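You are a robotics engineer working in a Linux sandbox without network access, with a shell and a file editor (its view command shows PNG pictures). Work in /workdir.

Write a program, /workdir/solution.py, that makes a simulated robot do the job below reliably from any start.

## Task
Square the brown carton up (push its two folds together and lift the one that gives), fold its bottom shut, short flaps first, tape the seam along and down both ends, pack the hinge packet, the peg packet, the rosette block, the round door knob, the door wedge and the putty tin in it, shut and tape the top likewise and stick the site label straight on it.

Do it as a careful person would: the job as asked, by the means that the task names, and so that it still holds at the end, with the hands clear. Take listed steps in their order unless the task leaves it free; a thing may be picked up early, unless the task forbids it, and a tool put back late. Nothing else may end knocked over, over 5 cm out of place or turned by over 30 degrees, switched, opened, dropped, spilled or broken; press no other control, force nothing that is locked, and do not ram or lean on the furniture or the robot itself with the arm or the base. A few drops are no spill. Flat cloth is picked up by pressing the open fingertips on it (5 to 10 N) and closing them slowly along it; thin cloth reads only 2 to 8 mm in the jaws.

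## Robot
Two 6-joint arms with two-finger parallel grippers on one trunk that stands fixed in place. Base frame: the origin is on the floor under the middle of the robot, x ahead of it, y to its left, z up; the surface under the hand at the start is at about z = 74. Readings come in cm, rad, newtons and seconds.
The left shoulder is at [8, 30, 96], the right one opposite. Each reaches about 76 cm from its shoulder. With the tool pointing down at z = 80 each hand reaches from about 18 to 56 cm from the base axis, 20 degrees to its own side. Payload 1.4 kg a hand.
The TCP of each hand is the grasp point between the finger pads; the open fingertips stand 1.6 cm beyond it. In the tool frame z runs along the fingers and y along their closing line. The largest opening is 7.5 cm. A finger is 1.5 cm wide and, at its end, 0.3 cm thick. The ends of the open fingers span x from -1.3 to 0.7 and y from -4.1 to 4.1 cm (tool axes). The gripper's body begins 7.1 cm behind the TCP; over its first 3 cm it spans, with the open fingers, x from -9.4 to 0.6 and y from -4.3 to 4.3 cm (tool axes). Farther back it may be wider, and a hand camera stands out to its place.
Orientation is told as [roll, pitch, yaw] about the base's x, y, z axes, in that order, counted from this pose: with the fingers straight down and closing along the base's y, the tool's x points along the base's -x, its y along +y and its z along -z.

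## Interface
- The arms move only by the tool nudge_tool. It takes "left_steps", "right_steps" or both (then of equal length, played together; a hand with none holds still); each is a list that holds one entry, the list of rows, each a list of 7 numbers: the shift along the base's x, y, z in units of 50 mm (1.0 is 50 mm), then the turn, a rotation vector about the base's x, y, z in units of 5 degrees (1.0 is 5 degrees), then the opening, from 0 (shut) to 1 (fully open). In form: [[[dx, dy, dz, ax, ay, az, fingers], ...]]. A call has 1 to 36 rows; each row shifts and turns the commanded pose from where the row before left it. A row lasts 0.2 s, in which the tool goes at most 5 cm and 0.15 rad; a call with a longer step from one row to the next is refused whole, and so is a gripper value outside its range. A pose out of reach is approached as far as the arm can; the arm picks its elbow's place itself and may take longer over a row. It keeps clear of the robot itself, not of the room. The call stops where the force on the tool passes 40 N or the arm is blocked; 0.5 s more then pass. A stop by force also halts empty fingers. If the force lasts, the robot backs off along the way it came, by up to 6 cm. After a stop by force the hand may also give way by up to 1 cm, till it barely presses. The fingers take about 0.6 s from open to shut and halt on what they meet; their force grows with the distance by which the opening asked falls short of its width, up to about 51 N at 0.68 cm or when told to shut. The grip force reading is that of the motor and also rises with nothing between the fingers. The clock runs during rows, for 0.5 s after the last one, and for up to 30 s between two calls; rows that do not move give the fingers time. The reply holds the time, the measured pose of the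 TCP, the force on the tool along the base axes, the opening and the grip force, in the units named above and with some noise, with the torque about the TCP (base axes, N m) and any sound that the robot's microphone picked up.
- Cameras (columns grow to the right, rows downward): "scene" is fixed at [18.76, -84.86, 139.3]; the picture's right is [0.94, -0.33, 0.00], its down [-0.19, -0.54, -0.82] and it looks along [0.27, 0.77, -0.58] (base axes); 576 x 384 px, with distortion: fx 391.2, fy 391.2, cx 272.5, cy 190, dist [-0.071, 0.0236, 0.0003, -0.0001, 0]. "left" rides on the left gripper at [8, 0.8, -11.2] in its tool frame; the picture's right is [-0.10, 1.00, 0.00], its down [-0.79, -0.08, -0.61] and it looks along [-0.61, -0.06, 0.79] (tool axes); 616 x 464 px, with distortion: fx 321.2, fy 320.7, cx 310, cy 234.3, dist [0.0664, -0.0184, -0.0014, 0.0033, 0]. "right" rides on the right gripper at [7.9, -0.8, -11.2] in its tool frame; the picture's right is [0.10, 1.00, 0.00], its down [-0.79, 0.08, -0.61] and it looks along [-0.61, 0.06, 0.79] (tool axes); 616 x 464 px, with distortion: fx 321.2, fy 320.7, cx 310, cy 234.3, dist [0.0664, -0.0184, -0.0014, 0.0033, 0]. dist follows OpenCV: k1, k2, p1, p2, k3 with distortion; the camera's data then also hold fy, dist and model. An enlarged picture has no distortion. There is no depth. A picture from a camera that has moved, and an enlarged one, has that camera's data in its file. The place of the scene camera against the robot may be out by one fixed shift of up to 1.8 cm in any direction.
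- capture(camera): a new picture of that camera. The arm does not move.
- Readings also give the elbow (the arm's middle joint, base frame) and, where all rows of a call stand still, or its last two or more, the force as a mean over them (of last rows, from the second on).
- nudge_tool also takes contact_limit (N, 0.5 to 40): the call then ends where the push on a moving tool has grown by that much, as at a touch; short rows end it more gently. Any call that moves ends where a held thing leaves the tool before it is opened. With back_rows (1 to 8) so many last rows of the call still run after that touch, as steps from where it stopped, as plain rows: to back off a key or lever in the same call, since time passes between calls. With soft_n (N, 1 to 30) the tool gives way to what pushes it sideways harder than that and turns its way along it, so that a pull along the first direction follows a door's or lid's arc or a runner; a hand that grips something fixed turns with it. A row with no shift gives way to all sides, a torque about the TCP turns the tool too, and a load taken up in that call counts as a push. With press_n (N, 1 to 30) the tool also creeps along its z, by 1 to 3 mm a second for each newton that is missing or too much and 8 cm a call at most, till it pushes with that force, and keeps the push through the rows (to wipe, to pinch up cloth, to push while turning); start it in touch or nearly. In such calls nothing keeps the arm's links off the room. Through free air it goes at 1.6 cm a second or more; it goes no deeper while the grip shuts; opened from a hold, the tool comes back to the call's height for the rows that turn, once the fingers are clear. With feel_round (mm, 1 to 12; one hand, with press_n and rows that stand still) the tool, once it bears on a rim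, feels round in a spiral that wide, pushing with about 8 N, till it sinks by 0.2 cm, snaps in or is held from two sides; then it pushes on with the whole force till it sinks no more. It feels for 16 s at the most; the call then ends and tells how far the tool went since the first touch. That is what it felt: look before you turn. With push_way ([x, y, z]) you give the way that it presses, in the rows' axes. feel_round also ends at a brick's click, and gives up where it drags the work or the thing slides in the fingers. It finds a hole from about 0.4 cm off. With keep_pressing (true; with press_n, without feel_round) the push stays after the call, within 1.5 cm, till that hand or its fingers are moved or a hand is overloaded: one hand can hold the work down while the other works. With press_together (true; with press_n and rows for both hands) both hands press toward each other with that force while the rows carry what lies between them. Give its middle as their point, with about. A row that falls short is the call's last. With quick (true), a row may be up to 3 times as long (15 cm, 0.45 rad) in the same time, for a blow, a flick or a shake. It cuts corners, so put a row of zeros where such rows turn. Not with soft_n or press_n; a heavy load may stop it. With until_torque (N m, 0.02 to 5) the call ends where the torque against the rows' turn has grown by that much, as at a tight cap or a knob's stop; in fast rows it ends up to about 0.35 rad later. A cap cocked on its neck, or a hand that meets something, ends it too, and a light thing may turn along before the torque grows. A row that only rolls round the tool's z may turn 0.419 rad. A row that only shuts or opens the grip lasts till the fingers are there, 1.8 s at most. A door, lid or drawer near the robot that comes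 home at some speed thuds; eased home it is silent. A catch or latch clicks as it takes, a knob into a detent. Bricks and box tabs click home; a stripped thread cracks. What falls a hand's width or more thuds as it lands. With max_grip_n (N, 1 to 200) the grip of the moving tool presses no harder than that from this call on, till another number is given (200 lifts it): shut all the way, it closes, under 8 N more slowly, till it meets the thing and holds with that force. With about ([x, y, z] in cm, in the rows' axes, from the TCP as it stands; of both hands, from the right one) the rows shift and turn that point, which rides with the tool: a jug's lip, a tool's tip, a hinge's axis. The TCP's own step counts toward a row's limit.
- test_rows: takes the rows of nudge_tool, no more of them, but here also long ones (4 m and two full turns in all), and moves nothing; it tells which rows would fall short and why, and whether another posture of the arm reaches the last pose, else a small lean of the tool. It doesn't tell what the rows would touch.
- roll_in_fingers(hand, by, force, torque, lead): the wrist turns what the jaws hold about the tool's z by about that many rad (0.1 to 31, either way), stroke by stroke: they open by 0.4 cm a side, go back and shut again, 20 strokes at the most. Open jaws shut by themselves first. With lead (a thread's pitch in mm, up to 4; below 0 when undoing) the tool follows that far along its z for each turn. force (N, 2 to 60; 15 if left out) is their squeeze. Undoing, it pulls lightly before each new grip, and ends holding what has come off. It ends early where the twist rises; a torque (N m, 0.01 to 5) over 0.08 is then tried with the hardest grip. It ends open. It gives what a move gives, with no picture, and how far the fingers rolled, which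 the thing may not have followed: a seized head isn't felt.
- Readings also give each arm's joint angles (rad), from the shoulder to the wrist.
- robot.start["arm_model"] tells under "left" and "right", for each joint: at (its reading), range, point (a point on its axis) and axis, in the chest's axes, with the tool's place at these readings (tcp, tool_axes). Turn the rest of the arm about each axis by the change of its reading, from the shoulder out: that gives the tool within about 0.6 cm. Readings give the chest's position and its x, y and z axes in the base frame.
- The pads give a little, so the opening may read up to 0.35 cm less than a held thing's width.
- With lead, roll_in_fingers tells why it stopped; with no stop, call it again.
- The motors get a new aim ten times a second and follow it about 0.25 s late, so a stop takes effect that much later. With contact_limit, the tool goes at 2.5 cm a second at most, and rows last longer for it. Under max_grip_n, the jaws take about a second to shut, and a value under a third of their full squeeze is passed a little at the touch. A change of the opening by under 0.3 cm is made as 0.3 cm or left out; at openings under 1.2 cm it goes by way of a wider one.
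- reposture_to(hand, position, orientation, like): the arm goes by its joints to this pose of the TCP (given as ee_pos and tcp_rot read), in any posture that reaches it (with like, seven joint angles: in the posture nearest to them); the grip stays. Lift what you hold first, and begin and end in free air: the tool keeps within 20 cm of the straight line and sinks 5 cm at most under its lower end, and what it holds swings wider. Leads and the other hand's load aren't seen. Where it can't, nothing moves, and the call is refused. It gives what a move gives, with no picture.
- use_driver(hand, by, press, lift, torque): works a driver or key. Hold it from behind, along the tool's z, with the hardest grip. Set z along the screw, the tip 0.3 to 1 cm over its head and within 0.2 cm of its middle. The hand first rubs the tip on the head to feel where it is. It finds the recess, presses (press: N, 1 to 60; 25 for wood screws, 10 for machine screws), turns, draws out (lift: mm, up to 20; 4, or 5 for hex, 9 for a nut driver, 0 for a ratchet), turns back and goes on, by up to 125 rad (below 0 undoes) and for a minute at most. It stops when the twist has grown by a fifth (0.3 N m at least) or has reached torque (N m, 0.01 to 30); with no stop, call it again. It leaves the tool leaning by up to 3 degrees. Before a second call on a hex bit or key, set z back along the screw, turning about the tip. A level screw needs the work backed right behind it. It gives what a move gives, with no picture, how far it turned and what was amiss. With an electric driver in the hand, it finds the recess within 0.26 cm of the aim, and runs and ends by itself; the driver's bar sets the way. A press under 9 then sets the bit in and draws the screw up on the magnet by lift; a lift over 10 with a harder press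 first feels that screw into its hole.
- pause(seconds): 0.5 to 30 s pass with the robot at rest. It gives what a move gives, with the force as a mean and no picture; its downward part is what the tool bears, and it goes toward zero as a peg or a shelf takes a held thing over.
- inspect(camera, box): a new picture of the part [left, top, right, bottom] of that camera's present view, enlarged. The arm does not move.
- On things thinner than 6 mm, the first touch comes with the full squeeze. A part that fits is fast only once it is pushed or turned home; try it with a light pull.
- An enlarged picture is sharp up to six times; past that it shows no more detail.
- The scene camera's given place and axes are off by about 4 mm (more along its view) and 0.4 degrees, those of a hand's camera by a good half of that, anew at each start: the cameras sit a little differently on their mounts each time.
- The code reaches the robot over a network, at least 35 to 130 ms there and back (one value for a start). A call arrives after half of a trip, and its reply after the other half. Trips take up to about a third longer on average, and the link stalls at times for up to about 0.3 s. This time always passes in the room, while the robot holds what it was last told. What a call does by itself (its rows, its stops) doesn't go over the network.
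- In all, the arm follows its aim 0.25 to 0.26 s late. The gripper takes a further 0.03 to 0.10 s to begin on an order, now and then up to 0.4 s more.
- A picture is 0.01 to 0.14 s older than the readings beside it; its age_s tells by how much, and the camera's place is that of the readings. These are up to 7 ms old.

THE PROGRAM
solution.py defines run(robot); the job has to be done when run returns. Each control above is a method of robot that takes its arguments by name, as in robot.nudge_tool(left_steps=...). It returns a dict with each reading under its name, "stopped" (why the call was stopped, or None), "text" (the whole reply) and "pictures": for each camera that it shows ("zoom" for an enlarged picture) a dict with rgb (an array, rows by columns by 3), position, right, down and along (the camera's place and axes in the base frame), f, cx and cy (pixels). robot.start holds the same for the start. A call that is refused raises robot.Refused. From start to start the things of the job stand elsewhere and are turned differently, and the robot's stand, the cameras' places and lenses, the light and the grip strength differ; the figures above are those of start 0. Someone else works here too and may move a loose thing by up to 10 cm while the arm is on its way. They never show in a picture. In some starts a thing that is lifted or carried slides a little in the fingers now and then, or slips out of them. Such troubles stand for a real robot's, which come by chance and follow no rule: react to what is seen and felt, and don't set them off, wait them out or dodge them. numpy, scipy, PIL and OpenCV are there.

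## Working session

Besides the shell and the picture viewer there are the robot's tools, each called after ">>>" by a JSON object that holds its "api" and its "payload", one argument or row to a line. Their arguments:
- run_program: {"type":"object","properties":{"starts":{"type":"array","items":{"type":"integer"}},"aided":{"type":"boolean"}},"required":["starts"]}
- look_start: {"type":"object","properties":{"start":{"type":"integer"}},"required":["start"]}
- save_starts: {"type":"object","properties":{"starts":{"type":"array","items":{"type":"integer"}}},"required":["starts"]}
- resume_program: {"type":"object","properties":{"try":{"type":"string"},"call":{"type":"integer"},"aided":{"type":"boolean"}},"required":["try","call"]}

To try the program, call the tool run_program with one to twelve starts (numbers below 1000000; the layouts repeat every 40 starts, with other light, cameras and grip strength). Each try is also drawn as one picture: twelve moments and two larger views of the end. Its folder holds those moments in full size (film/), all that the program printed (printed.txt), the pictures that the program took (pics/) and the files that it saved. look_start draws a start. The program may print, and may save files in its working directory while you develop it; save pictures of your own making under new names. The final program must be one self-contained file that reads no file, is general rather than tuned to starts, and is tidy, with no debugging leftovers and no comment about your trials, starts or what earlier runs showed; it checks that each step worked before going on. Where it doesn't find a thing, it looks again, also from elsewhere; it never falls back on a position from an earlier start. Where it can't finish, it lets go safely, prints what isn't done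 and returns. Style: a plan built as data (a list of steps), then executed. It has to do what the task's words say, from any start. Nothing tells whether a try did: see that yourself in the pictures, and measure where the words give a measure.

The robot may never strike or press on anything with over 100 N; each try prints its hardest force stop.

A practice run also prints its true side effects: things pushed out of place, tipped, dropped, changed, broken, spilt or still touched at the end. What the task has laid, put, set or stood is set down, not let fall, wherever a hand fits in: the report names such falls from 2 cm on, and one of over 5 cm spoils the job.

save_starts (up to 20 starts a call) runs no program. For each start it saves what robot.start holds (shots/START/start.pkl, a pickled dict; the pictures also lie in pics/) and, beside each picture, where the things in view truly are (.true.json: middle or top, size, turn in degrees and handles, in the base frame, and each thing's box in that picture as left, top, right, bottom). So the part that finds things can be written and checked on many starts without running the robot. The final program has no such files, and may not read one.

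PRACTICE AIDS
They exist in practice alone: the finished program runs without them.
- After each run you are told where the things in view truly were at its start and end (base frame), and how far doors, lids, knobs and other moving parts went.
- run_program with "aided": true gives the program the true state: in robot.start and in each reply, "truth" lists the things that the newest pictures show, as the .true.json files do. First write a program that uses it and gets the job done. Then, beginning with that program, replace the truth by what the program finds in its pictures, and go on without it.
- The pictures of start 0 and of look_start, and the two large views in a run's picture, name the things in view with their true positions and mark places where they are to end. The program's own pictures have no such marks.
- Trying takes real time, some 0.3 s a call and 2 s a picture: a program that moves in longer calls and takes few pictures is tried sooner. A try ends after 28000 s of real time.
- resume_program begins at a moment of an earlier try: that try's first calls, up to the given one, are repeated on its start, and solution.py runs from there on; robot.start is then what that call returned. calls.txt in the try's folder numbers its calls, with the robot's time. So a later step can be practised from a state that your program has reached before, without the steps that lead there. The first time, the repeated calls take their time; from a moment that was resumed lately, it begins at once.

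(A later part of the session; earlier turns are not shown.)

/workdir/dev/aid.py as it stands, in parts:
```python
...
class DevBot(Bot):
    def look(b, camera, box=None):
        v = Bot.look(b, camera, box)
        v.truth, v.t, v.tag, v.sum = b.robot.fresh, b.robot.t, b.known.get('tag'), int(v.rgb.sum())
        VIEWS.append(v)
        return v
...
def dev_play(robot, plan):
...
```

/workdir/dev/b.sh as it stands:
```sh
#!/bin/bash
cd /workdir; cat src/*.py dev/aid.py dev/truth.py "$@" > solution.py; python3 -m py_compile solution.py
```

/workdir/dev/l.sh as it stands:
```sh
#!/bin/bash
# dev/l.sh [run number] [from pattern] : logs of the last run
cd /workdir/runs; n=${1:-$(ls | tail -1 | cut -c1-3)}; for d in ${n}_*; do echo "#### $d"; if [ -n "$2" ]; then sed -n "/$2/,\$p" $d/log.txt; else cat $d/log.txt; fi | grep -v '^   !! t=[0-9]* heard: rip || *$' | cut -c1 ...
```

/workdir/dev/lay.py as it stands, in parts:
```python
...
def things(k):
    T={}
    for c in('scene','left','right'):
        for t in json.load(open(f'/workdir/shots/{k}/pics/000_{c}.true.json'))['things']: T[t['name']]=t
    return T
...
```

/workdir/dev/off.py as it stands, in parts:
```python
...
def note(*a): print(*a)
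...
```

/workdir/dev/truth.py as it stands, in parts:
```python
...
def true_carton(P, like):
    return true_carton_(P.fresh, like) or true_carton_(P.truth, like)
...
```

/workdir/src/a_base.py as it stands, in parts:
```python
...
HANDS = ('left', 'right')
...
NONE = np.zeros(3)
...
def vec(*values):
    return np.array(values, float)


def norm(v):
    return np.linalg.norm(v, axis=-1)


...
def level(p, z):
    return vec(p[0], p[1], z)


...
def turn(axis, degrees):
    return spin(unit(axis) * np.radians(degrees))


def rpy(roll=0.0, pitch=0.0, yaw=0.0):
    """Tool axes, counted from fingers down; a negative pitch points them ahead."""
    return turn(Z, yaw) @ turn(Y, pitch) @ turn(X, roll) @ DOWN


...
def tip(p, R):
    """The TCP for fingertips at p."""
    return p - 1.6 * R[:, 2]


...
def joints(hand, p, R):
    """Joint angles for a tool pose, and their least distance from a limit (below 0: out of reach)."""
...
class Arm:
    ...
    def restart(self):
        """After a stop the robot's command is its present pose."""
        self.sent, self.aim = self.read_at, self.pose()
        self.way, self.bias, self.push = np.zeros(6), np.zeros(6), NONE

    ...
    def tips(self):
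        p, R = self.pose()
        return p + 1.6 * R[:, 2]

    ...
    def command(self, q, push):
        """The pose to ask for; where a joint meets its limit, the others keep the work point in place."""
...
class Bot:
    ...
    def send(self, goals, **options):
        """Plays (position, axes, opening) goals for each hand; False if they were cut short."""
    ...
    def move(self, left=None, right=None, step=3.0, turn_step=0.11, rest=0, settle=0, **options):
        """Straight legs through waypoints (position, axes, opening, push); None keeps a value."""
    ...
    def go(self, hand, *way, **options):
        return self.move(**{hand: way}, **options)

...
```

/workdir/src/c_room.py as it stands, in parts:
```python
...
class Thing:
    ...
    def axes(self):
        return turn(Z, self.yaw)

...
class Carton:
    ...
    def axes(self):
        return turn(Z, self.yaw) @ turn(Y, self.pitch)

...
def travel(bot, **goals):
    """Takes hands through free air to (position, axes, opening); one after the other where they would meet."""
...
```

```bash
cd /workdir && for r in 014 016 017; do echo "## $r"; cut -c1-160 runs/${r}_*/log.txt | head -14; done
```

```text
## 014
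=== config -45 45 1.5 [43.5  4.  74. ] 0.0
[down] t=5.5 l p=[42.96 17.8  75.16] dp=[-0.54 -0.03  0.23] dR=[0.1 1.3 0.3] F=[-4.4  0.7  2.8] op=0.0 gf=39.4 
[down] t=5.5 r p=[ 41.56 -26.61  76.19] dp=[-0.46  0.52  1.26] dR=[ 3.1  0.5 -0.2] F=[-4.  -0.2  9.2] op=0.0 gf=38.8 
[touch] t=7.9 l p=[42.98 17.78 75.17] dp=[-0.52 -0.05  0.24] dR=[0.  1.3 0.3] F=[-4.3  0.2  3.8] op=0.0 gf=39.2 
[touch] t=7.9 r p=[ 41.63 -24.47  76.41] dp=[-0.39  0.16 -0.19] dR=[0.3 0.5 0.1] F=[ 3.3 -1.5 -2.6] op=0.0 gf=39.3 
F 10 th 2.0 tilt 0 [-3.2  0.5  1.9] [ 0.9 -1.  -1.5] [ 41.02 -20.16  78.03]
F 15 th 2.0 tilt 0 [-2.6 -0.2  0.5] [ 1.3 -0.5 -0.9] [ 40.54 -18.59  79.01]
F 20 th 2.0 tilt 0 [-2.8  0.5  1.5] [ 1.3 -1.  -1.2] [ 40.02 -17.09  79.99]
F 25 th 2.0 tilt 0 [-2.7  0.7  0.8] [ 1.9 -1.1 -0.5] [ 39.39 -15.71  81.05]
F 30 th 2.0 tilt 0 [-3.4  0.2  2.1] [ 1.8 -0.1 -1.8] [ 38.63 -14.43  82.09]
[end] t=17.9 l p=[41.64 10.65 79.05] dp=[-1.86 -7.18  4.12] dR=[-16.6   3.9  -3.9] F=[-3.4  0.2  2.1] op=0.0 gf=39.1 
[end] t=17.9 r p=[ 38.46 -15.92  82.66] dp=[-3.56  8.54  4.56] dR=[21.2  5.9  9.6] F=[ 1.8 -0.1 -1.8] op=0.0 gf=39.8 
<after> c=[43.4, 2.9, 74.2] yaw=-90.0 tilt=0 sz=[24.0, 10.1, 0.4] in=[39.0, 2.9, 82.8],-90.0 bw=178.0 lbf=0.0 ltf=0.0 lw=2.0 rbf=-0.0 rw=2.0
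=== config -17 17 1.5 [43.4  2.9 74. ] 0.0
## 016
=== config -25 0 20 6 0.5 [43.5  4.  74. ] 0.0
zr 0.3130072381967324 [-1.8 -1.6  8.3] [0.8 1.2 3.8]
hover 0.566475234320194
hover 0.5818970156001484 [ 0.1 -0.5  1.6]
hover 0.6364709682677727 [ 0.8 -3.5  1.8]
F 9 th 2.0 2.0 tilt 2 [0.6 8.4 5.7] [ 0.3 -7.9 -2.9] [ 42.74 -23.41  76.65]
F 12 th 2.0 2.0 tilt 2 [0.2 9.7 5.8] [-0.6 -9.9 -2. ] [ 42.69 -23.29  76.66]
F 15 th 2.8 3.8 tilt 2 [-0.8 12.8  4.6] [ -1.  -13.1  -2.4] [ 42.71 -23.17  76.78]
F 18 th 7.6 7.6 tilt 0 [ 0.2 14.1  3.9] [ -0.6 -15.4  -1.5] [ 42.58 -22.98  76.78]
=== config -25 0 20 6 0.75 [43.2  4.8 74. ] -1.0
zr 0.3401372472394115 [-1.6 -0.6  8.4] [-0.3 -0.2  4.2]
hover 0.8133061269545294
hover 0.8383040212748654 [-3.  -1.1  1.4]
hover 0.8654416007241252 [-4.  -3.3  0.6]
## 017
=== config -25 10 0.35 [43.5  4.  74. ] 0.0 zr 0.53 hover 0.49
F 9 th 2.0 tilt 1 [-1.   0.5  1.1] [ 0.2  0.1 -2. ] [ 42.82 -19.36  77.41]
=== config -25 5 0.35 [43.4  2.  74. ] 1.0 zr 1.24 hover 0.43
F 9 th 2.0 tilt 0 [-2.3  1.8  0.8] [ 1.1 -0.2 -1.4] [ 43.41 -20.3   77.79]
=== config -25 0 0.35 [43.2  0.6 74. ] 2.0 zr -0.17 hover 0.2
F 18 th 8.3 tilt 0 [ 0.5 12.6  4.3] [ -0.1 -15.2  -1. ] [ 43.98 -26.54  75.92]
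=== config -25 -6 0.35 [43.2  1.6 74. ] 2.0 zr -0.1 hover 0.35
F 18 th 7.8 tilt 0 [ 0.6 11.4  3.9] [  0.8 -16.   -0.9] [ 43.89 -25.31  76.08]
=== config -25 15 0.35 [43.1  2.8 74. ] 2.0 zr -0.32 hover 0.18
F 27 th 9.2 tilt 0 [-1.4 19.9  3. ] [  1.2 -22.9  -0.5] [ 44.28 -23.69  76.1 ]
=== config -18 5 0.35 [43.   3.9 74. ] 2.0 zr -0.2 hover 0.4
F 21 th 7.7 tilt 0 [-0.7 15.2  3.4] [  1.7 -17.6  -1.4] [ 43.76 -22.82  75.98]
=== config -32 5 0.35 [42.8  5.  74. ] 2.0 zr -0.25 hover 0.24
F 21 th 8.7 tilt 0 [-2.3 16.   3.6] [  2.  -18.4   0. ] [ 43.43 -21.72  76.12]
```

```bash
cd /workdir && grep -l blocked runs/*/log.txt | tr '\n' ' '; grep -B4 -A1 blocked runs/052_*/log.txt | cut -c1-200 | head -14; grep -h blocked runs/0[0-5]*/log.txt | cut -c1-170 | sed 's/the commanded pose.*//' | sort | uniq | head -12
```

```text
runs/015_start0/log.txt runs/035_start0/log.txt runs/037_start0/log.txt runs/046_start0/log.txt runs/049_start0/log.txt runs/052_start0/log.txt runs/058_start0/log.txt runs/059_start4/log.txt runs/060_start9/log.txt runs/062_start1/log.txt runs/062_start5/log.txt runs/064_start5/log.txt near read [-15.8  -0.2  -5.5] true [-16.9  -1.9  -6.8] w [-1.    0.09  0.02] phi 7 P [-1.3 -0.3  1.3] m [ 0. -0.  0.] []
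[1.52 0.69 1.8 ]
near read [-14.4   1.2  -3.1] true [-15.6  -0.5  -4.7] w [-0.99  0.1   0.  ] phi 7 P [-0.5  0.  -0.4] m [ 0.  0. -0.] []
touch read [-11.7   0.8  -3.5] true [-13.5  -0.8  -5.1] w [-1.    0.09  0.03] phi 7 P [-0.9  2.6  1.5] m [ 0.1  0.  -0. ] []
   !! heard: rip | stopped in row 5 (right hand): the arm was blocked; the commanded pose is now the measured one || stopped: stopped in row 5 (right hand): the arm was blocked; the commanded pose is 
   !! heard: rip | stopped in row 5 (right hand): the arm was blocked; 
   !! stopped in row 2 (left hand): the arm was blocked (hand on something outside); 
   !! stopped in row 27 (left hand): the arm was blocked (arm near the robot's body); 
   !! stopped in row 29 (right hand): the arm was blocked; 
   !! stops so far: 1 | stopped in row 4 (right hand): the arm was blocked; 
   !! t=86 stopped in row 9 (right hand): the arm was blocked (hand on something outside); 
   !! the right forearm leant on something, up to 40 N | hardest press of base, trunk or arm so far: 40 N | stopped in row 3 (right hand): the arm was blocked (forearm on
FAILED in 1 blocked t=46 Trouble('a move was stopped')  | require:26 < move:274 < go:301 < blocked:1286
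[at] t=32.7 l p=[28.6  -1.63 88.36] dp=[0. 0. 0.] dR=[0. 0. 0.] F=[ 0.  -1.  -0.3] op=7.5 gf=0.0 stopped in row 27 (left hand): the arm was blocked (arm near the robot's 
```

```bash
cd /workdir && cat > dev/x3.py <<'E'
def probe(bot):
    for mode in ('slow', 'fast', 'press'):
        flat = bot.things['carton'] = true_carton(bot.robot, bot.things['carton'])[0]
        right = -flat.axes[:, 1]
        stop, fold = flat.place - 21.1 * right, flat.place + 22.5 * right
        RL, RR = rpy(-25, -10, flat.yaw), rpy(-5, -20, flat.yaw)
        travel(bot, left=(tip(stop + 4 * Z, RL), RL, 0), right=(tip(fold + 4 * Z, RR), RR, 0))
        if mode == 'slow': bot.look('scene'); bot.look('left'); bot.look('right')
        bot.move([(tip(stop + 1.2 * Z, RL),)], [(tip(fold + 1.2 * Z, RR),)], step=1.5, settle=1)
        bot.move([(tip(stop, RL),), (None, None, None, -5 * Z)], [(tip(fold, RR),), (None, None, None, -2.5 * Z)], step=0.4, rest=1)
        z0 = bot.right.tips()[2]; fold = level(fold, z0 + .35)
        bot.move([(None, None, None, 3 * right - 16 * Z)], [(tip(fold, RR), None, None, NONE), (tip(fold - 3 * right, RR),), (None, None, None, -4 * right)], step=0.5)
        fold = fold + right * ((bot.right.tips() - fold) @ right)
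        hold = lambda push: (None, None, None, push * right - 16 * Z)
        th = lambda: (round(180 - bot.robot.truth['brown carton back wall']['now'], 1), round(bot.robot.truth['brown carton back wall']['centre'][2] - 75.2, 1), bot.robot.reply['right_contact_force'][1], bot.robot.reply['left_contact_force'][1])
        bot.move([hold(6)], [(tip(fold, RR), None, None, -9 * right), (tip(fold + 1.8 * Z, RR),)], step=0.5)
        try:
            if mode == 'slow':
                for F in (14, 18, 21, 23, 25, 27, 29, 31, 33):
                    if th()[0] > 3.6: break
                    bot.move([hold(F * .6)], [(None, None, None, -F * right)]); note(mode, F, th(), norm(bot.right.sent[0] - bot.right.read_at[0]))
            elif mode == 'fast':
                bot.move([hold(15)], [(None, None, None, -18 * right)])
                g = {h: [] for h in HANDS}
                for F in (25, 32, 32, 25, 18):
                    g['right'].append((*bot.right.command(joints('right', *bot.right.aim)[0], -F * right), 0)); g['left'].append((*bot.left.sent, 0))
                note(mode, bot.send(g), th())
            else:
                bot.move([hold(12)], [(None, None, None, -18 * right)])
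                g = [(bot.right.sent[0], bot.right.command(joints('right', *bot.right.aim)[0], -F * right)[1], 0) for F in (21, 24, 27, 30, 30, 30, 30, 30, 30)]
                note(mode, bot.send(dict(right=g), press_n=30, push_way=list(-right)), th()); note(bot.robot.reply['text'][-300:]); bot.right.restart()
        except Trouble: note('stopped', th())
        if th()[0] > 3.6: return
        bot.move([(None, None, None, NONE), (tip(stop + 3 * Z, RL), RL)], [(tip(fold + .3 * Z + 1.5 * right, RR), RR, None, NONE), (tip(fold + 3 * Z + 2 * right, RR),)], step=1.5)
def run(robot): dev_play(robot, [(calibrate,), (take_stock,), (park_gun,), (probe,)])
E
dev/b.sh dev/x3.py
```

```text
(no output)
```

>>> {"api": "resume_program", "payload": {
  "try": "064_start1",
  "call": 51,
  "aided": true
}}

```text
start 1: the program ran to its end; ended at 129 s after 32 calls; force stops 0; side effects: none; picture: runs/066_start1/film.png
truly, at the start (base frame, cm): brown carton middle [51.4, 7.5, 74.2], turned -82.0 degrees; hinge packet middle [55.8, 35.1, 75.4], turned 174.0 degrees; brown carton inside top [47.0, 6.9, 82.8], turned -82.0 degrees; peg packet middle [41.8, 29.2, 75.7], turned 12.0 degrees; rosette block middle [58.8, 25.9, 75.2], turned -161.0 degrees; round door knob middle [71.4, 27.9, 75.9], turned -109.0 degrees; door wedge middle [66.3, 39.3, 75.5], turned -24.0 degrees; putty tin middle [47.2, 49.9, 75.7], turned 116.0 degrees; site label middle [51.7, -48.6, 81.5], turned -111.0 degrees; brown carton front bottom flap middle [42.1, 6.2, 74.2], turned to 0.0 degrees (shut 90.0, open 0.0); brown carton back bottom flap middle [44.5, -10.6, 75.2], turned to 0.0 degrees (shut 90.0, open 0.0); brown carton left bottom flap middle [42.0, 9.8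, 74.9], turned to 0.0 degrees (shut 90.0, open 0.0); brown carton right bottom flap middle [45.4, -14.0, 74.5], turned to -0.0 degrees (shut 90.0, open 0.0); brown carton back wall middle [53.8, -9.3, 75.2], turned to 178.0 degrees (shut 90.0, open 0.0); brown carton left wall middle [50.9, 11.0, 74.9], turned to 2.0 degrees (shut 90.0, open 0.0); brown carton front top flap middle [60.7, 8.8, 74.2], turned to 0.0 degrees (shut 90.0, open 0.0)
truly, at the end (base frame, cm): brown carton middle [52.1, 8.5, 74.2], turned -79.0 degrees; hinge packet middle [55.8, 35.1, 75.4], turned 174.0 degrees; brown carton inside top [47.8, 7.6, 82.8], turned -79.0 degrees; peg packet middle [41.8, 29.2, 75.7], turned 12.0 degrees; rosette block middle [58.8, 25.9, 75.2], turned -161.0 degrees; round door knob middle [71.4, 27.9, 75.9], turned -109.0 degrees; door wedge middle [66.3, 39.3, 75.5], turned -24.0 degrees; putty tin middle [47.2, 49.9, 75.7], turned 116.0 degrees; site label middle [51.7, -48.6, 81.5], turned -111.0 degrees; brown carton right wall middle [56.1, -11.6, 74.5], turned to 2.0 degrees (shut 90.0, open 0.0); brown carton right bottom flap middle [47.3, -13.4, 74.5], turned to -0.1 degrees (shut 90.0, open 0.0); brown carton left top flap middle [60.3, 13.7, 74.9], turned to 0.0 degrees (shut 90.0, open 0.0); brown carton left wall middle [51.4, 11.9, 74.9], turned to 2.0 degrees (shut 90.0, open 0.0); brown carton back wall middle [55.5, -8.2, 75.2], turned to 178.0 degrees (shut 90.0, open 0.0); brown carton back bottom flap middle [46.3, -10.0, 75.1], turned to 0.4 degrees (shut 90.0, open 0.0); brown carton front top flap middle [61.3, 10.3, 74.2], turned to 0.0 degrees (shut 90.0, open 0.0)
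truly, parts that move: brown carton front bottom flap turns from 90 (shut) to 0 (open) degrees: 0 at the start, 0 to 0.1 on the way, 0.1 at the end; brown carton back bottom flap turns from 90 (shut) to 0 (open) degrees: 0 at the start, 0 to 0.4 on the way, 0.4 at the end; brown carton left bottom flap turns from 90 (shut) to 0 (open) degrees: 0 at the start, 0 to 0 on the way, 0 at the end; brown carton right bottom flap turns from 90 (shut) to 0 (open) degrees: -0 at the start, -0.1 to -0 on the way, -0.1 at the end; brown carton back wall turns from 90 (shut) to 0 (open) degrees: 178 at the start, 178 to 178 on the way, 178 at the end; brown carton left wall turns from 90 (shut) to 0 (open) degrees: 2 at the start, 2 to 2.1 on the way, 2 at the end; brown carton front top flap turns from 90 (shut) to 0 (open) degrees: 0 at the start, 0 to 0 on the way, 0 at the end; brown carton left top flap turns from 90 (shut) to 0 (open) degrees: 0 at the start, 0 to 0 on the way, 0 at the end
```

```bash
cd /workdir && W=150 dev/l.sh
```

```text
#### 066_start1
resumed /workdir/runs/064_start1/index.pkl 75.3 0.05 park_gun
slow 14 (2.0, 1.0, -12.0, 8.5) 8.27
slow 18 (2.0, 1.1, -15.4, 11.0) 10.54
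slow 21 (2.0, 1.1, -18.1, 11.1) 12.24
   !! t=94 stopped in row 1 (right hand): the arm was blocked (hand on something outside); the commanded pose is now the measured one || stopped in ro
stopped (2.0, 0.9, -0.2, 1.6)
fast True (2.0, 1.0, -15.3, 16.2)
   !! t=126 stopped in row 9 (right hand): the arm was blocked (hand on something outside); the commanded pose is now the measured one || stopped in r
press False (2.0, 2.0, -0.9, 2.4)
ow a turn about the tool's z of: [2.094, -2.094]
chest position: [-0.0, 0.02, 96.0]
chest axes: [[1.0, 0.0002, 0.0001], [-0.0002, 1.0, 0.0], [-0.0001, 0.0, 1.0]]
stops so far: 2
stopped in row 9 (right hand): the arm was blocked (hand on something outside); the commanded pose is now the measured one
== 3 probe t=129.1 call=83 cpu=0
```

```bash
cd /workdir && cat > dev/x3.py <<'E'
def probe(bot):
    for k, (l, r, hover) in enumerate((((-25, -10, 12), (-5, -20, 0), .35), ((-25, 0, 0), (-5, -20, 0), .35), ((-20, -20, 15), (-5, -20, 0), .35), ((-32, -20, 15), (-5, -20, 0), .35), ((-25, -10, 12), (30, -30, 10), 0.05), ((-25, -10, 12), (30, -40, 10), 0.05), ((-25, -10, 12), (30, -22, 10), 0.05), ((-25, -10, -12), (30, -30, 10), 0.05))):
        flat = bot.things['carton'] = true_carton(bot.robot, bot.things['carton'])[0]
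        right = -flat.axes[:, 1]
        stop, fold = flat.place - 21.1 * right, flat.place + 22.3 * right
        RL, RR = [turn(Z, flat.yaw + a[2]) @ rpy(a[0], a[1]) for a in (l, r)]
        travel(bot, left=(tip(stop + 4 * Z, RL), RL, 0), right=(tip(fold + 4 * Z, RR), RR, 0))
        if k == 0: bot.look('scene'); bot.look('left'); bot.look('right')
        bot.move([(tip(stop + 1.2 * Z, RL),)], [(tip(fold + 1.5 * Z, RR),)], step=1.5, settle=1)
        bot.move([(tip(stop, RL),), (None, None, None, -5 * Z)], [(tip(fold + .3 * Z, RR),), (None, None, None, -2.5 * Z)], step=0.4, rest=1)
        z0 = bot.right.tips()[2]; fold = level(fold, z0 + hover)
        bot.move([(None, None, None, 3 * right - 16 * Z)], [(tip(fold, RR), None, None, NONE), (tip(fold - 2.6 * right, RR),), (None, None, None, -4 * right)], step=0.5)
        z1 = bot.right.tips()[2] - z0
        fold = fold + right * ((bot.right.tips() - fold) @ right)
        hold = lambda push: (None, None, None, push * right - 16 * Z)
        th = lambda: (round(180 - bot.robot.truth['brown carton back wall']['now'], 1), round(bot.robot.truth['brown carton back wall']['centre'][2] - 75.2, 1))
        bot.move([hold(6)], [(tip(fold, RR), None, None, -8 * right), (tip(fold + 1.6 * Z, RR),)], step=0.5)
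        for F in (8, 11, 14, 17, 20):
            bot.move([hold(F * .6)], [(None, None, None, -F * right)])
            if th()[0] > 3: break
        note(l, r, round(z1, 2), F, th())
        bot.move([hold(3)], [(None, None, None, -7 * right), (tip(fold + .3 * Z, RR),)], step=.5)
        bot.move([(None, None, None, NONE), (tip(stop + 3 * Z, RL),)], [(tip(fold + .3 * Z + right, RR), None, None, NONE), (tip(fold + 3 * Z + 1.5 * right, RR),)], step=1.5)
        if th()[0] > 2.2: note('rest', th())
def run(robot): dev_play(robot, [(calibrate,), (take_stock,), (park_gun,), (probe,)])
E
dev/b.sh dev/x3.py
```

```text
(no output)
```

>>> {"api": "resume_program", "payload": {
  "try": "064_start1",
  "call": 51,
  "aided": true
}}

```text
start 1: the program ran to its end; ended at 247 s after 107 calls; force stops 0; side effects: none; picture: runs/067_start1/film.png
truly, at the start (base frame, cm): brown carton middle [51.4, 7.5, 74.2], turned -82.0 degrees; hinge packet middle [55.8, 35.1, 75.4], turned 174.0 degrees; brown carton inside top [47.0, 6.9, 82.8], turned -82.0 degrees; peg packet middle [41.8, 29.2, 75.7], turned 12.0 degrees; rosette block middle [58.8, 25.9, 75.2], turned -161.0 degrees; round door knob middle [71.4, 27.9, 75.9], turned -109.0 degrees; door wedge middle [66.3, 39.3, 75.5], turned -24.0 degrees; putty tin middle [47.2, 49.9, 75.7], turned 116.0 degrees; site label middle [51.7, -48.6, 81.5], turned -111.0 degrees; brown carton front bottom flap middle [42.1, 6.2, 74.2], turned to 0.0 degrees (shut 90.0, open 0.0); brown carton back bottom flap middle [44.5, -10.6, 75.2], turned to 0.0 degrees (shut 90.0, open 0.0); brown carton left bottom flap middle [42.0, 9.8, 74.9], turned to 0.0 degrees (shut 90.0, open 0.0); brown carton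 right bottom flap middle [45.4, -14.0, 74.5], turned to -0.0 degrees (shut 90.0, open 0.0); brown carton back wall middle [53.8, -9.3, 75.2], turned to 178.0 degrees (shut 90.0, open 0.0); brown carton left wall middle [50.9, 11.0, 74.9], turned to 2.0 degrees (shut 90.0, open 0.0); brown carton front top flap middle [60.7, 8.8, 74.2], turned to 0.0 degrees (shut 90.0, open 0.0)
truly, at the end (base frame, cm): brown carton middle [51.0, 2.7, 74.2], turned -86.0 degrees; hinge packet middle [55.8, 35.1, 75.4], turned 174.0 degrees; peg packet middle [41.8, 29.2, 75.7], turned 12.0 degrees; rosette block middle [58.8, 25.9, 75.2], turned -161.0 degrees; round door knob middle [71.4, 27.9, 75.9], turned -109.0 degrees; door wedge middle [66.3, 39.3, 75.5], turned -24.0 degrees; putty tin middle [47.2, 49.9, 75.7], turned 116.0 degrees; site label middle [51.7, -48.6, 81.5], turned -111.0 degrees; brown carton right wall middle [52.3, -17.8, 74.5], turned to 2.0 degrees (shut 90.0, open 0.0); brown carton left wall middle [50.7, 6.2, 74.9], turned to 2.0 degrees (shut 90.0, open 0.0); brown carton back wall middle [52.0, -14.3, 75.2], turned to 178.0 degrees (shut 90.0, open 0.0); brown carton right top flap middle [61.2, -17.2, 74.5], turned to -0.0 degrees (shut 90.0, open 0.0); brown carton left bottom flap middle [41.8, 5.6, 74.9], turned to 0.0 degrees (shut 90.0, open 0.0); brown carton left top flap middle [59.7, 6.7, 74.9], turned to 0.0 degrees (shut 90.0, open 0.0); blue tape gun middle [39.3, -38.0, 76.9], turned 29.0 degrees; brown carton back bottom flap middle [42.7, -14.9, 75.2], turned to 0.0 degrees (shut 90.0, open 0.0)
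truly, parts that move: brown carton front bottom flap turns from 90 (shut) to 0 (open) degrees: 0 at the start, 0 to 0.1 on the way, 0.1 at the end; brown carton back bottom flap turns from 90 (shut) to 0 (open) degrees: 0 at the start, 0 to 0 on the way, 0 at the end; brown carton left bottom flap turns from 90 (shut) to 0 (open) degrees: 0 at the start, 0 to 0 on the way, 0 at the end; brown carton right bottom flap turns from 90 (shut) to 0 (open) degrees: -0 at the start, -0 to -0 on the way, -0 at the end; brown carton back wall turns from 90 (shut) to 0 (open) degrees: 178 at the start, 178 to 178 on the way, 178 at the end; brown carton left wall turns from 90 (shut) to 0 (open) degrees: 2 at the start, 2 to 2.1 on the way, 2 at the end; brown carton front top flap turns from 90 (shut) to 0 (open) degrees: 0 at the start, 0 to 0.1 on the way, 0.1 at the end; brown carton left top flap turns from 90 (shut) to 0 (open) degrees: 0 at the start, 0 to 0 on the way, 0 at the end
```

```bash
cd /workdir && W=150 dev/l.sh
```

```text
#### 067_start1
resumed /workdir/runs/064_start1/index.pkl 75.3 0.05 park_gun
(-25, -10, 12) (-5, -20, 0) 0.43 20 (2.0, 0.8)
(-25, 0, 0) (-5, -20, 0) 0.46 20 (2.0, 0.6)
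(-20, -20, 15) (-5, -20, 0) 0.43 20 (2.0, 0.7)
(-32, -20, 15) (-5, -20, 0) 0.44 20 (2.0, 0.7)
(-25, -10, 12) (30, -30, 10) 0.0 20 (2.0, 0.0)
(-25, -10, 12) (30, -40, 10) 0.52 20 (2.0, 0.0)
(-25, -10, 12) (30, -22, 10) -0.27 20 (2.0, 0.2)
(-25, -10, -12) (30, -30, 10) -0.31 20 (2.0, 0.0)
== 3 probe t=247.1 call=158 cpu=1
```

```bash
cd /workdir && cat > dev/x3.py <<'E'
def once(bot, l, r, hover):
        flat = bot.things['carton'] = true_carton(bot.robot, bot.things['carton'])[0]
        right = -flat.axes[:, 1]
        stop, fold = flat.place - 21.1 * right, flat.place + 22.3 * right
        RL, RR = [turn(Z, flat.yaw + a[2]) @ rpy(a[0], a[1]) for a in (l, r)]
        travel(bot, left=(tip(stop + 4 * Z, RL), RL, 0), right=(tip(fold + 4 * Z, RR), RR, 0))
        bot.move([(tip(stop + 1.2 * Z, RL),)], [(tip(fold + 1.5 * Z, RR),)], step=1.5, settle=1)
        bot.move([(tip(stop, RL),), (None, None, None, -5 * Z)], [(tip(fold + .1 * Z, RR),), (None, None, None, -2.5 * Z)], step=0.4, rest=1)
        z0 = bot.right.tips()[2]; fold = level(fold, z0 + hover)
        bot.move([(None, None, None, 3 * right - 16 * Z)], [(tip(fold, RR), None, None, NONE), (tip(fold - 2.6 * right, RR),), (None, None, None, -4 * right)], step=0.5)
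        z1 = bot.right.tips()[2] - z0
        fold = fold + right * ((bot.right.tips() - fold) @ right)
        hold = lambda push: (None, None, None, push * right - 16 * Z)
        th = lambda: (round(180 - bot.robot.truth['brown carton back wall']['now'], 1), round(bot.robot.truth['brown carton back wall']['centre'][2] - 75.2, 1), bot.robot.reply['right_contact_force'][1])
        bot.move([hold(6)], [(tip(fold, RR), None, None, -8 * right), (tip(fold + 1.6 * Z, RR),)], step=0.5)
        for F in (8, 11, 14, 17, 20):
            bot.move([hold(F * .6)], [(None, None, None, -F * right)])
            if th()[0] > 3: break
        note(l, r, flat.place[:2], round(z1, 2), F, th())
        bot.move([hold(3)], [(None, None, None, -7 * right), (tip(fold + .3 * Z, RR),)], step=.5)
        bot.move([(None, None, None, NONE), (tip(stop + 3 * Z, RL),)], [(tip(fold + .3 * Z + right, RR), None, None, NONE), (tip(fold + 3 * Z + 1.5 * right, RR),)], step=1.5)
        if th()[0] > 2.2: note('rest', th())
def probe(bot):
    bot.look('scene'); bot.look('left'); bot.look('right')
    once(bot, (-25, 0, 0), (-5, -20, 0), .35)
    once(bot, (-25, -10, 0), (-5, -20, 0), .35)
    once(bot, (-25, 0, 0), (-15, -20, 0), .35)
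    flat = bot.things['carton']; R = rpy(0, -10, 0); p = flat.place + vec(-16, 0, .15)
    travel(bot, right=(tip(p + 3 * Z, R), R, 1)); bot.go('right', (tip(p, R),), (tip(p + 11 * X, R),), (tip(p + 10 * X + 5 * Z, R),), step=1)
    once(bot, (-25, 0, 0), (-5, -20, 0), .35)
    once(bot, (-25, -10, 0), (-5, -20, 0), .35)
def run(robot): dev_play(robot, [(calibrate,), (take_stock,), (park_gun,), (probe,)])
E
dev/b.sh dev/x3.py
```

```text
(no output)
```

>>> {"api": "resume_program", "payload": {
  "try": "064_start0",
  "call": 51,
  "aided": true
}}

```text
start 0: the program ran to its end; ended at 134 s after 44 calls; force stops 0; side effects: none; picture: runs/068_start0/film.png
truly, at the start (base frame, cm): brown carton middle [43.5, 4.0, 74.2], turned -90.0 degrees; hinge packet middle [35.1, 28.1, 75.4], turned -179.0 degrees; brown carton inside top [39.0, 4.0, 82.8], turned -90.0 degrees; peg packet middle [32.9, 41.0, 75.7], turned -21.0 degrees; rosette block middle [62.6, 12.4, 75.2], turned -23.0 degrees; round door knob middle [46.6, 30.4, 75.9], turned 103.0 degrees; door wedge middle [59.4, 23.2, 75.5], turned -88.0 degrees; putty tin middle [63.4, 35.5, 75.7], turned -34.0 degrees; site label middle [42.0, -50.0, 81.5], turned -90.0 degrees; brown carton back bottom flap middle [34.1, -13.0, 75.2], turned to 0.0 degrees (shut 90.0, open 0.0); brown carton front bottom flap middle [34.1, 4.0, 74.2], turned to 0.0 degrees (shut 90.0, open 0.0); brown carton left bottom flap middle [34.5, 7.5, 74.9], turned to 0.0 degrees (shut 90.0, open 0.0); brown carton right bottom flap middle [34.5, -16.5, 74.5], turned to -0.0 degrees (shut 90.0, open 0.0); brown carton back wall middle [43.5, -13.0, 75.2], turned to 178.0 degrees (shut 90.0, open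 0.0); brown carton left wall middle [43.5, 7.5, 74.9], turned to 2.0 degrees (shut 90.0, open 0.0); brown carton right wall middle [43.5, -16.5, 74.5], turned to 2.0 degrees (shut 90.0, open 0.0)
truly, at the end (base frame, cm): brown carton middle [43.4, 4.5, 74.2], turned -91.0 degrees; hinge packet middle [35.1, 28.1, 75.4], turned -179.0 degrees; brown carton inside top [38.9, 4.5, 82.8], turned -91.0 degrees; peg packet middle [32.9, 41.0, 75.7], turned -21.0 degrees; rosette block middle [62.6, 12.4, 75.2], turned -23.0 degrees; round door knob middle [46.6, 30.4, 75.9], turned 103.0 degrees; door wedge middle [59.4, 23.2, 75.5], turned -88.0 degrees; putty tin middle [63.4, 35.5, 75.7], turned -34.0 degrees; site label middle [42.0, -50.0, 81.5], turned -90.0 degrees; brown carton back bottom flap middle [33.8, -12.4, 75.2], turned to 0.0 degrees (shut 90.0, open 0.0); brown carton left wall middle [43.4, 8.0, 74.9], turned to 2.0 degrees (shut 90.0, open 0.0); brown carton front bottom flap middle [34.0, 4.6, 74.2], turned to 0.0 degrees (shut 90.0, open 0.0); brown carton left top flap middle [52.4, 7.9, 74.9], turned to 0.0 degrees (shut 90.0, open 0.0); brown carton right bottom flap middle [34.2, -15.9, 74.5], turned to -0.0 degrees (shut 90.0, open 0.0); brown carton left bottom flap middle [34.4, 8.1, 74.9], turned to 0.0 degrees (shut 90.0, open 0.0); brown carton front top flap middle [52.7, 4.4, 74.2], turned to 0.0 degrees (shut 90.0, open 0.0)
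truly, parts that move: brown carton back bottom flap turns from 90 (shut) to 0 (open) degrees: 0 at the start, 0 to 0 on the way, 0 at the end; brown carton front bottom flap turns from 90 (shut) to 0 (open) degrees: 0 at the start, 0 to 0 on the way, 0 at the end; brown carton left bottom flap turns from 90 (shut) to 0 (open) degrees: 0 at the start, 0 to 0 on the way, 0 at the end; brown carton right bottom flap turns from 90 (shut) to 0 (open) degrees: -0 at the start, -0 to -0 on the way, -0 at the end; brown carton back wall turns from 90 (shut) to 0 (open) degrees: 178 at the start, 172 to 178 on the way, 178 at the end; brown carton left wall turns from 90 (shut) to 0 (open) degrees: 2 at the start, 2 to 8 on the way, 2 at the end; brown carton right wall turns from 90 (shut) to 0 (open) degrees: 2 at the start, 2 to 8 on the way, 2 at the end; brown carton back top flap turns from 90 (shut) to 0 (open) degrees: 0 at the start, 0 to 0 on the way, 0 at the end
```

```bash
cd /workdir && W=150 dev/l.sh
```

```text
#### 068_start0
resumed /workdir/runs/064_start0/index.pkl 68.7 0.04 park_gun
(-25, 0, 0) (-5, -20, 0) [43.5 -4.5] 0.63 20 (8.0, 1.7, -15.2)
(-25, -10, 0) (-5, -20, 0) [43.43 -4.38] 0.7 17 (7.3, 1.5, -14.2)
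(-25, 0, 0) (-15, -20, 0) [43.38 -4.1 ] 0.69 20 (7.2, 1.5, -17.1)
   !! t=134 right hand out of reach, approached as far as the arm can: row 2 (row 2: the arm would meet the robot's body; short by 0.9 cm and 0.0 rad)
FAILED in 3 probe t=134 Trouble('a move was stopped')  | require:26 < move:274 < go:301 < probe:1393
[fail] t=134 l p=[43.9 17.6 78.7] dp=[ 0.5 -0.   0.2] dR=[-1. -1.  0.] P=[-0.2 -0.5 -1.4] op=0.0 gf=38.4
[fail] t=134 r p=[27.4 -3.7 77.8] dp=[0. 0. 0.] dR=[0. 0. 0.] P=[0. 0. 0.] op=7.5 gf=0.0
```

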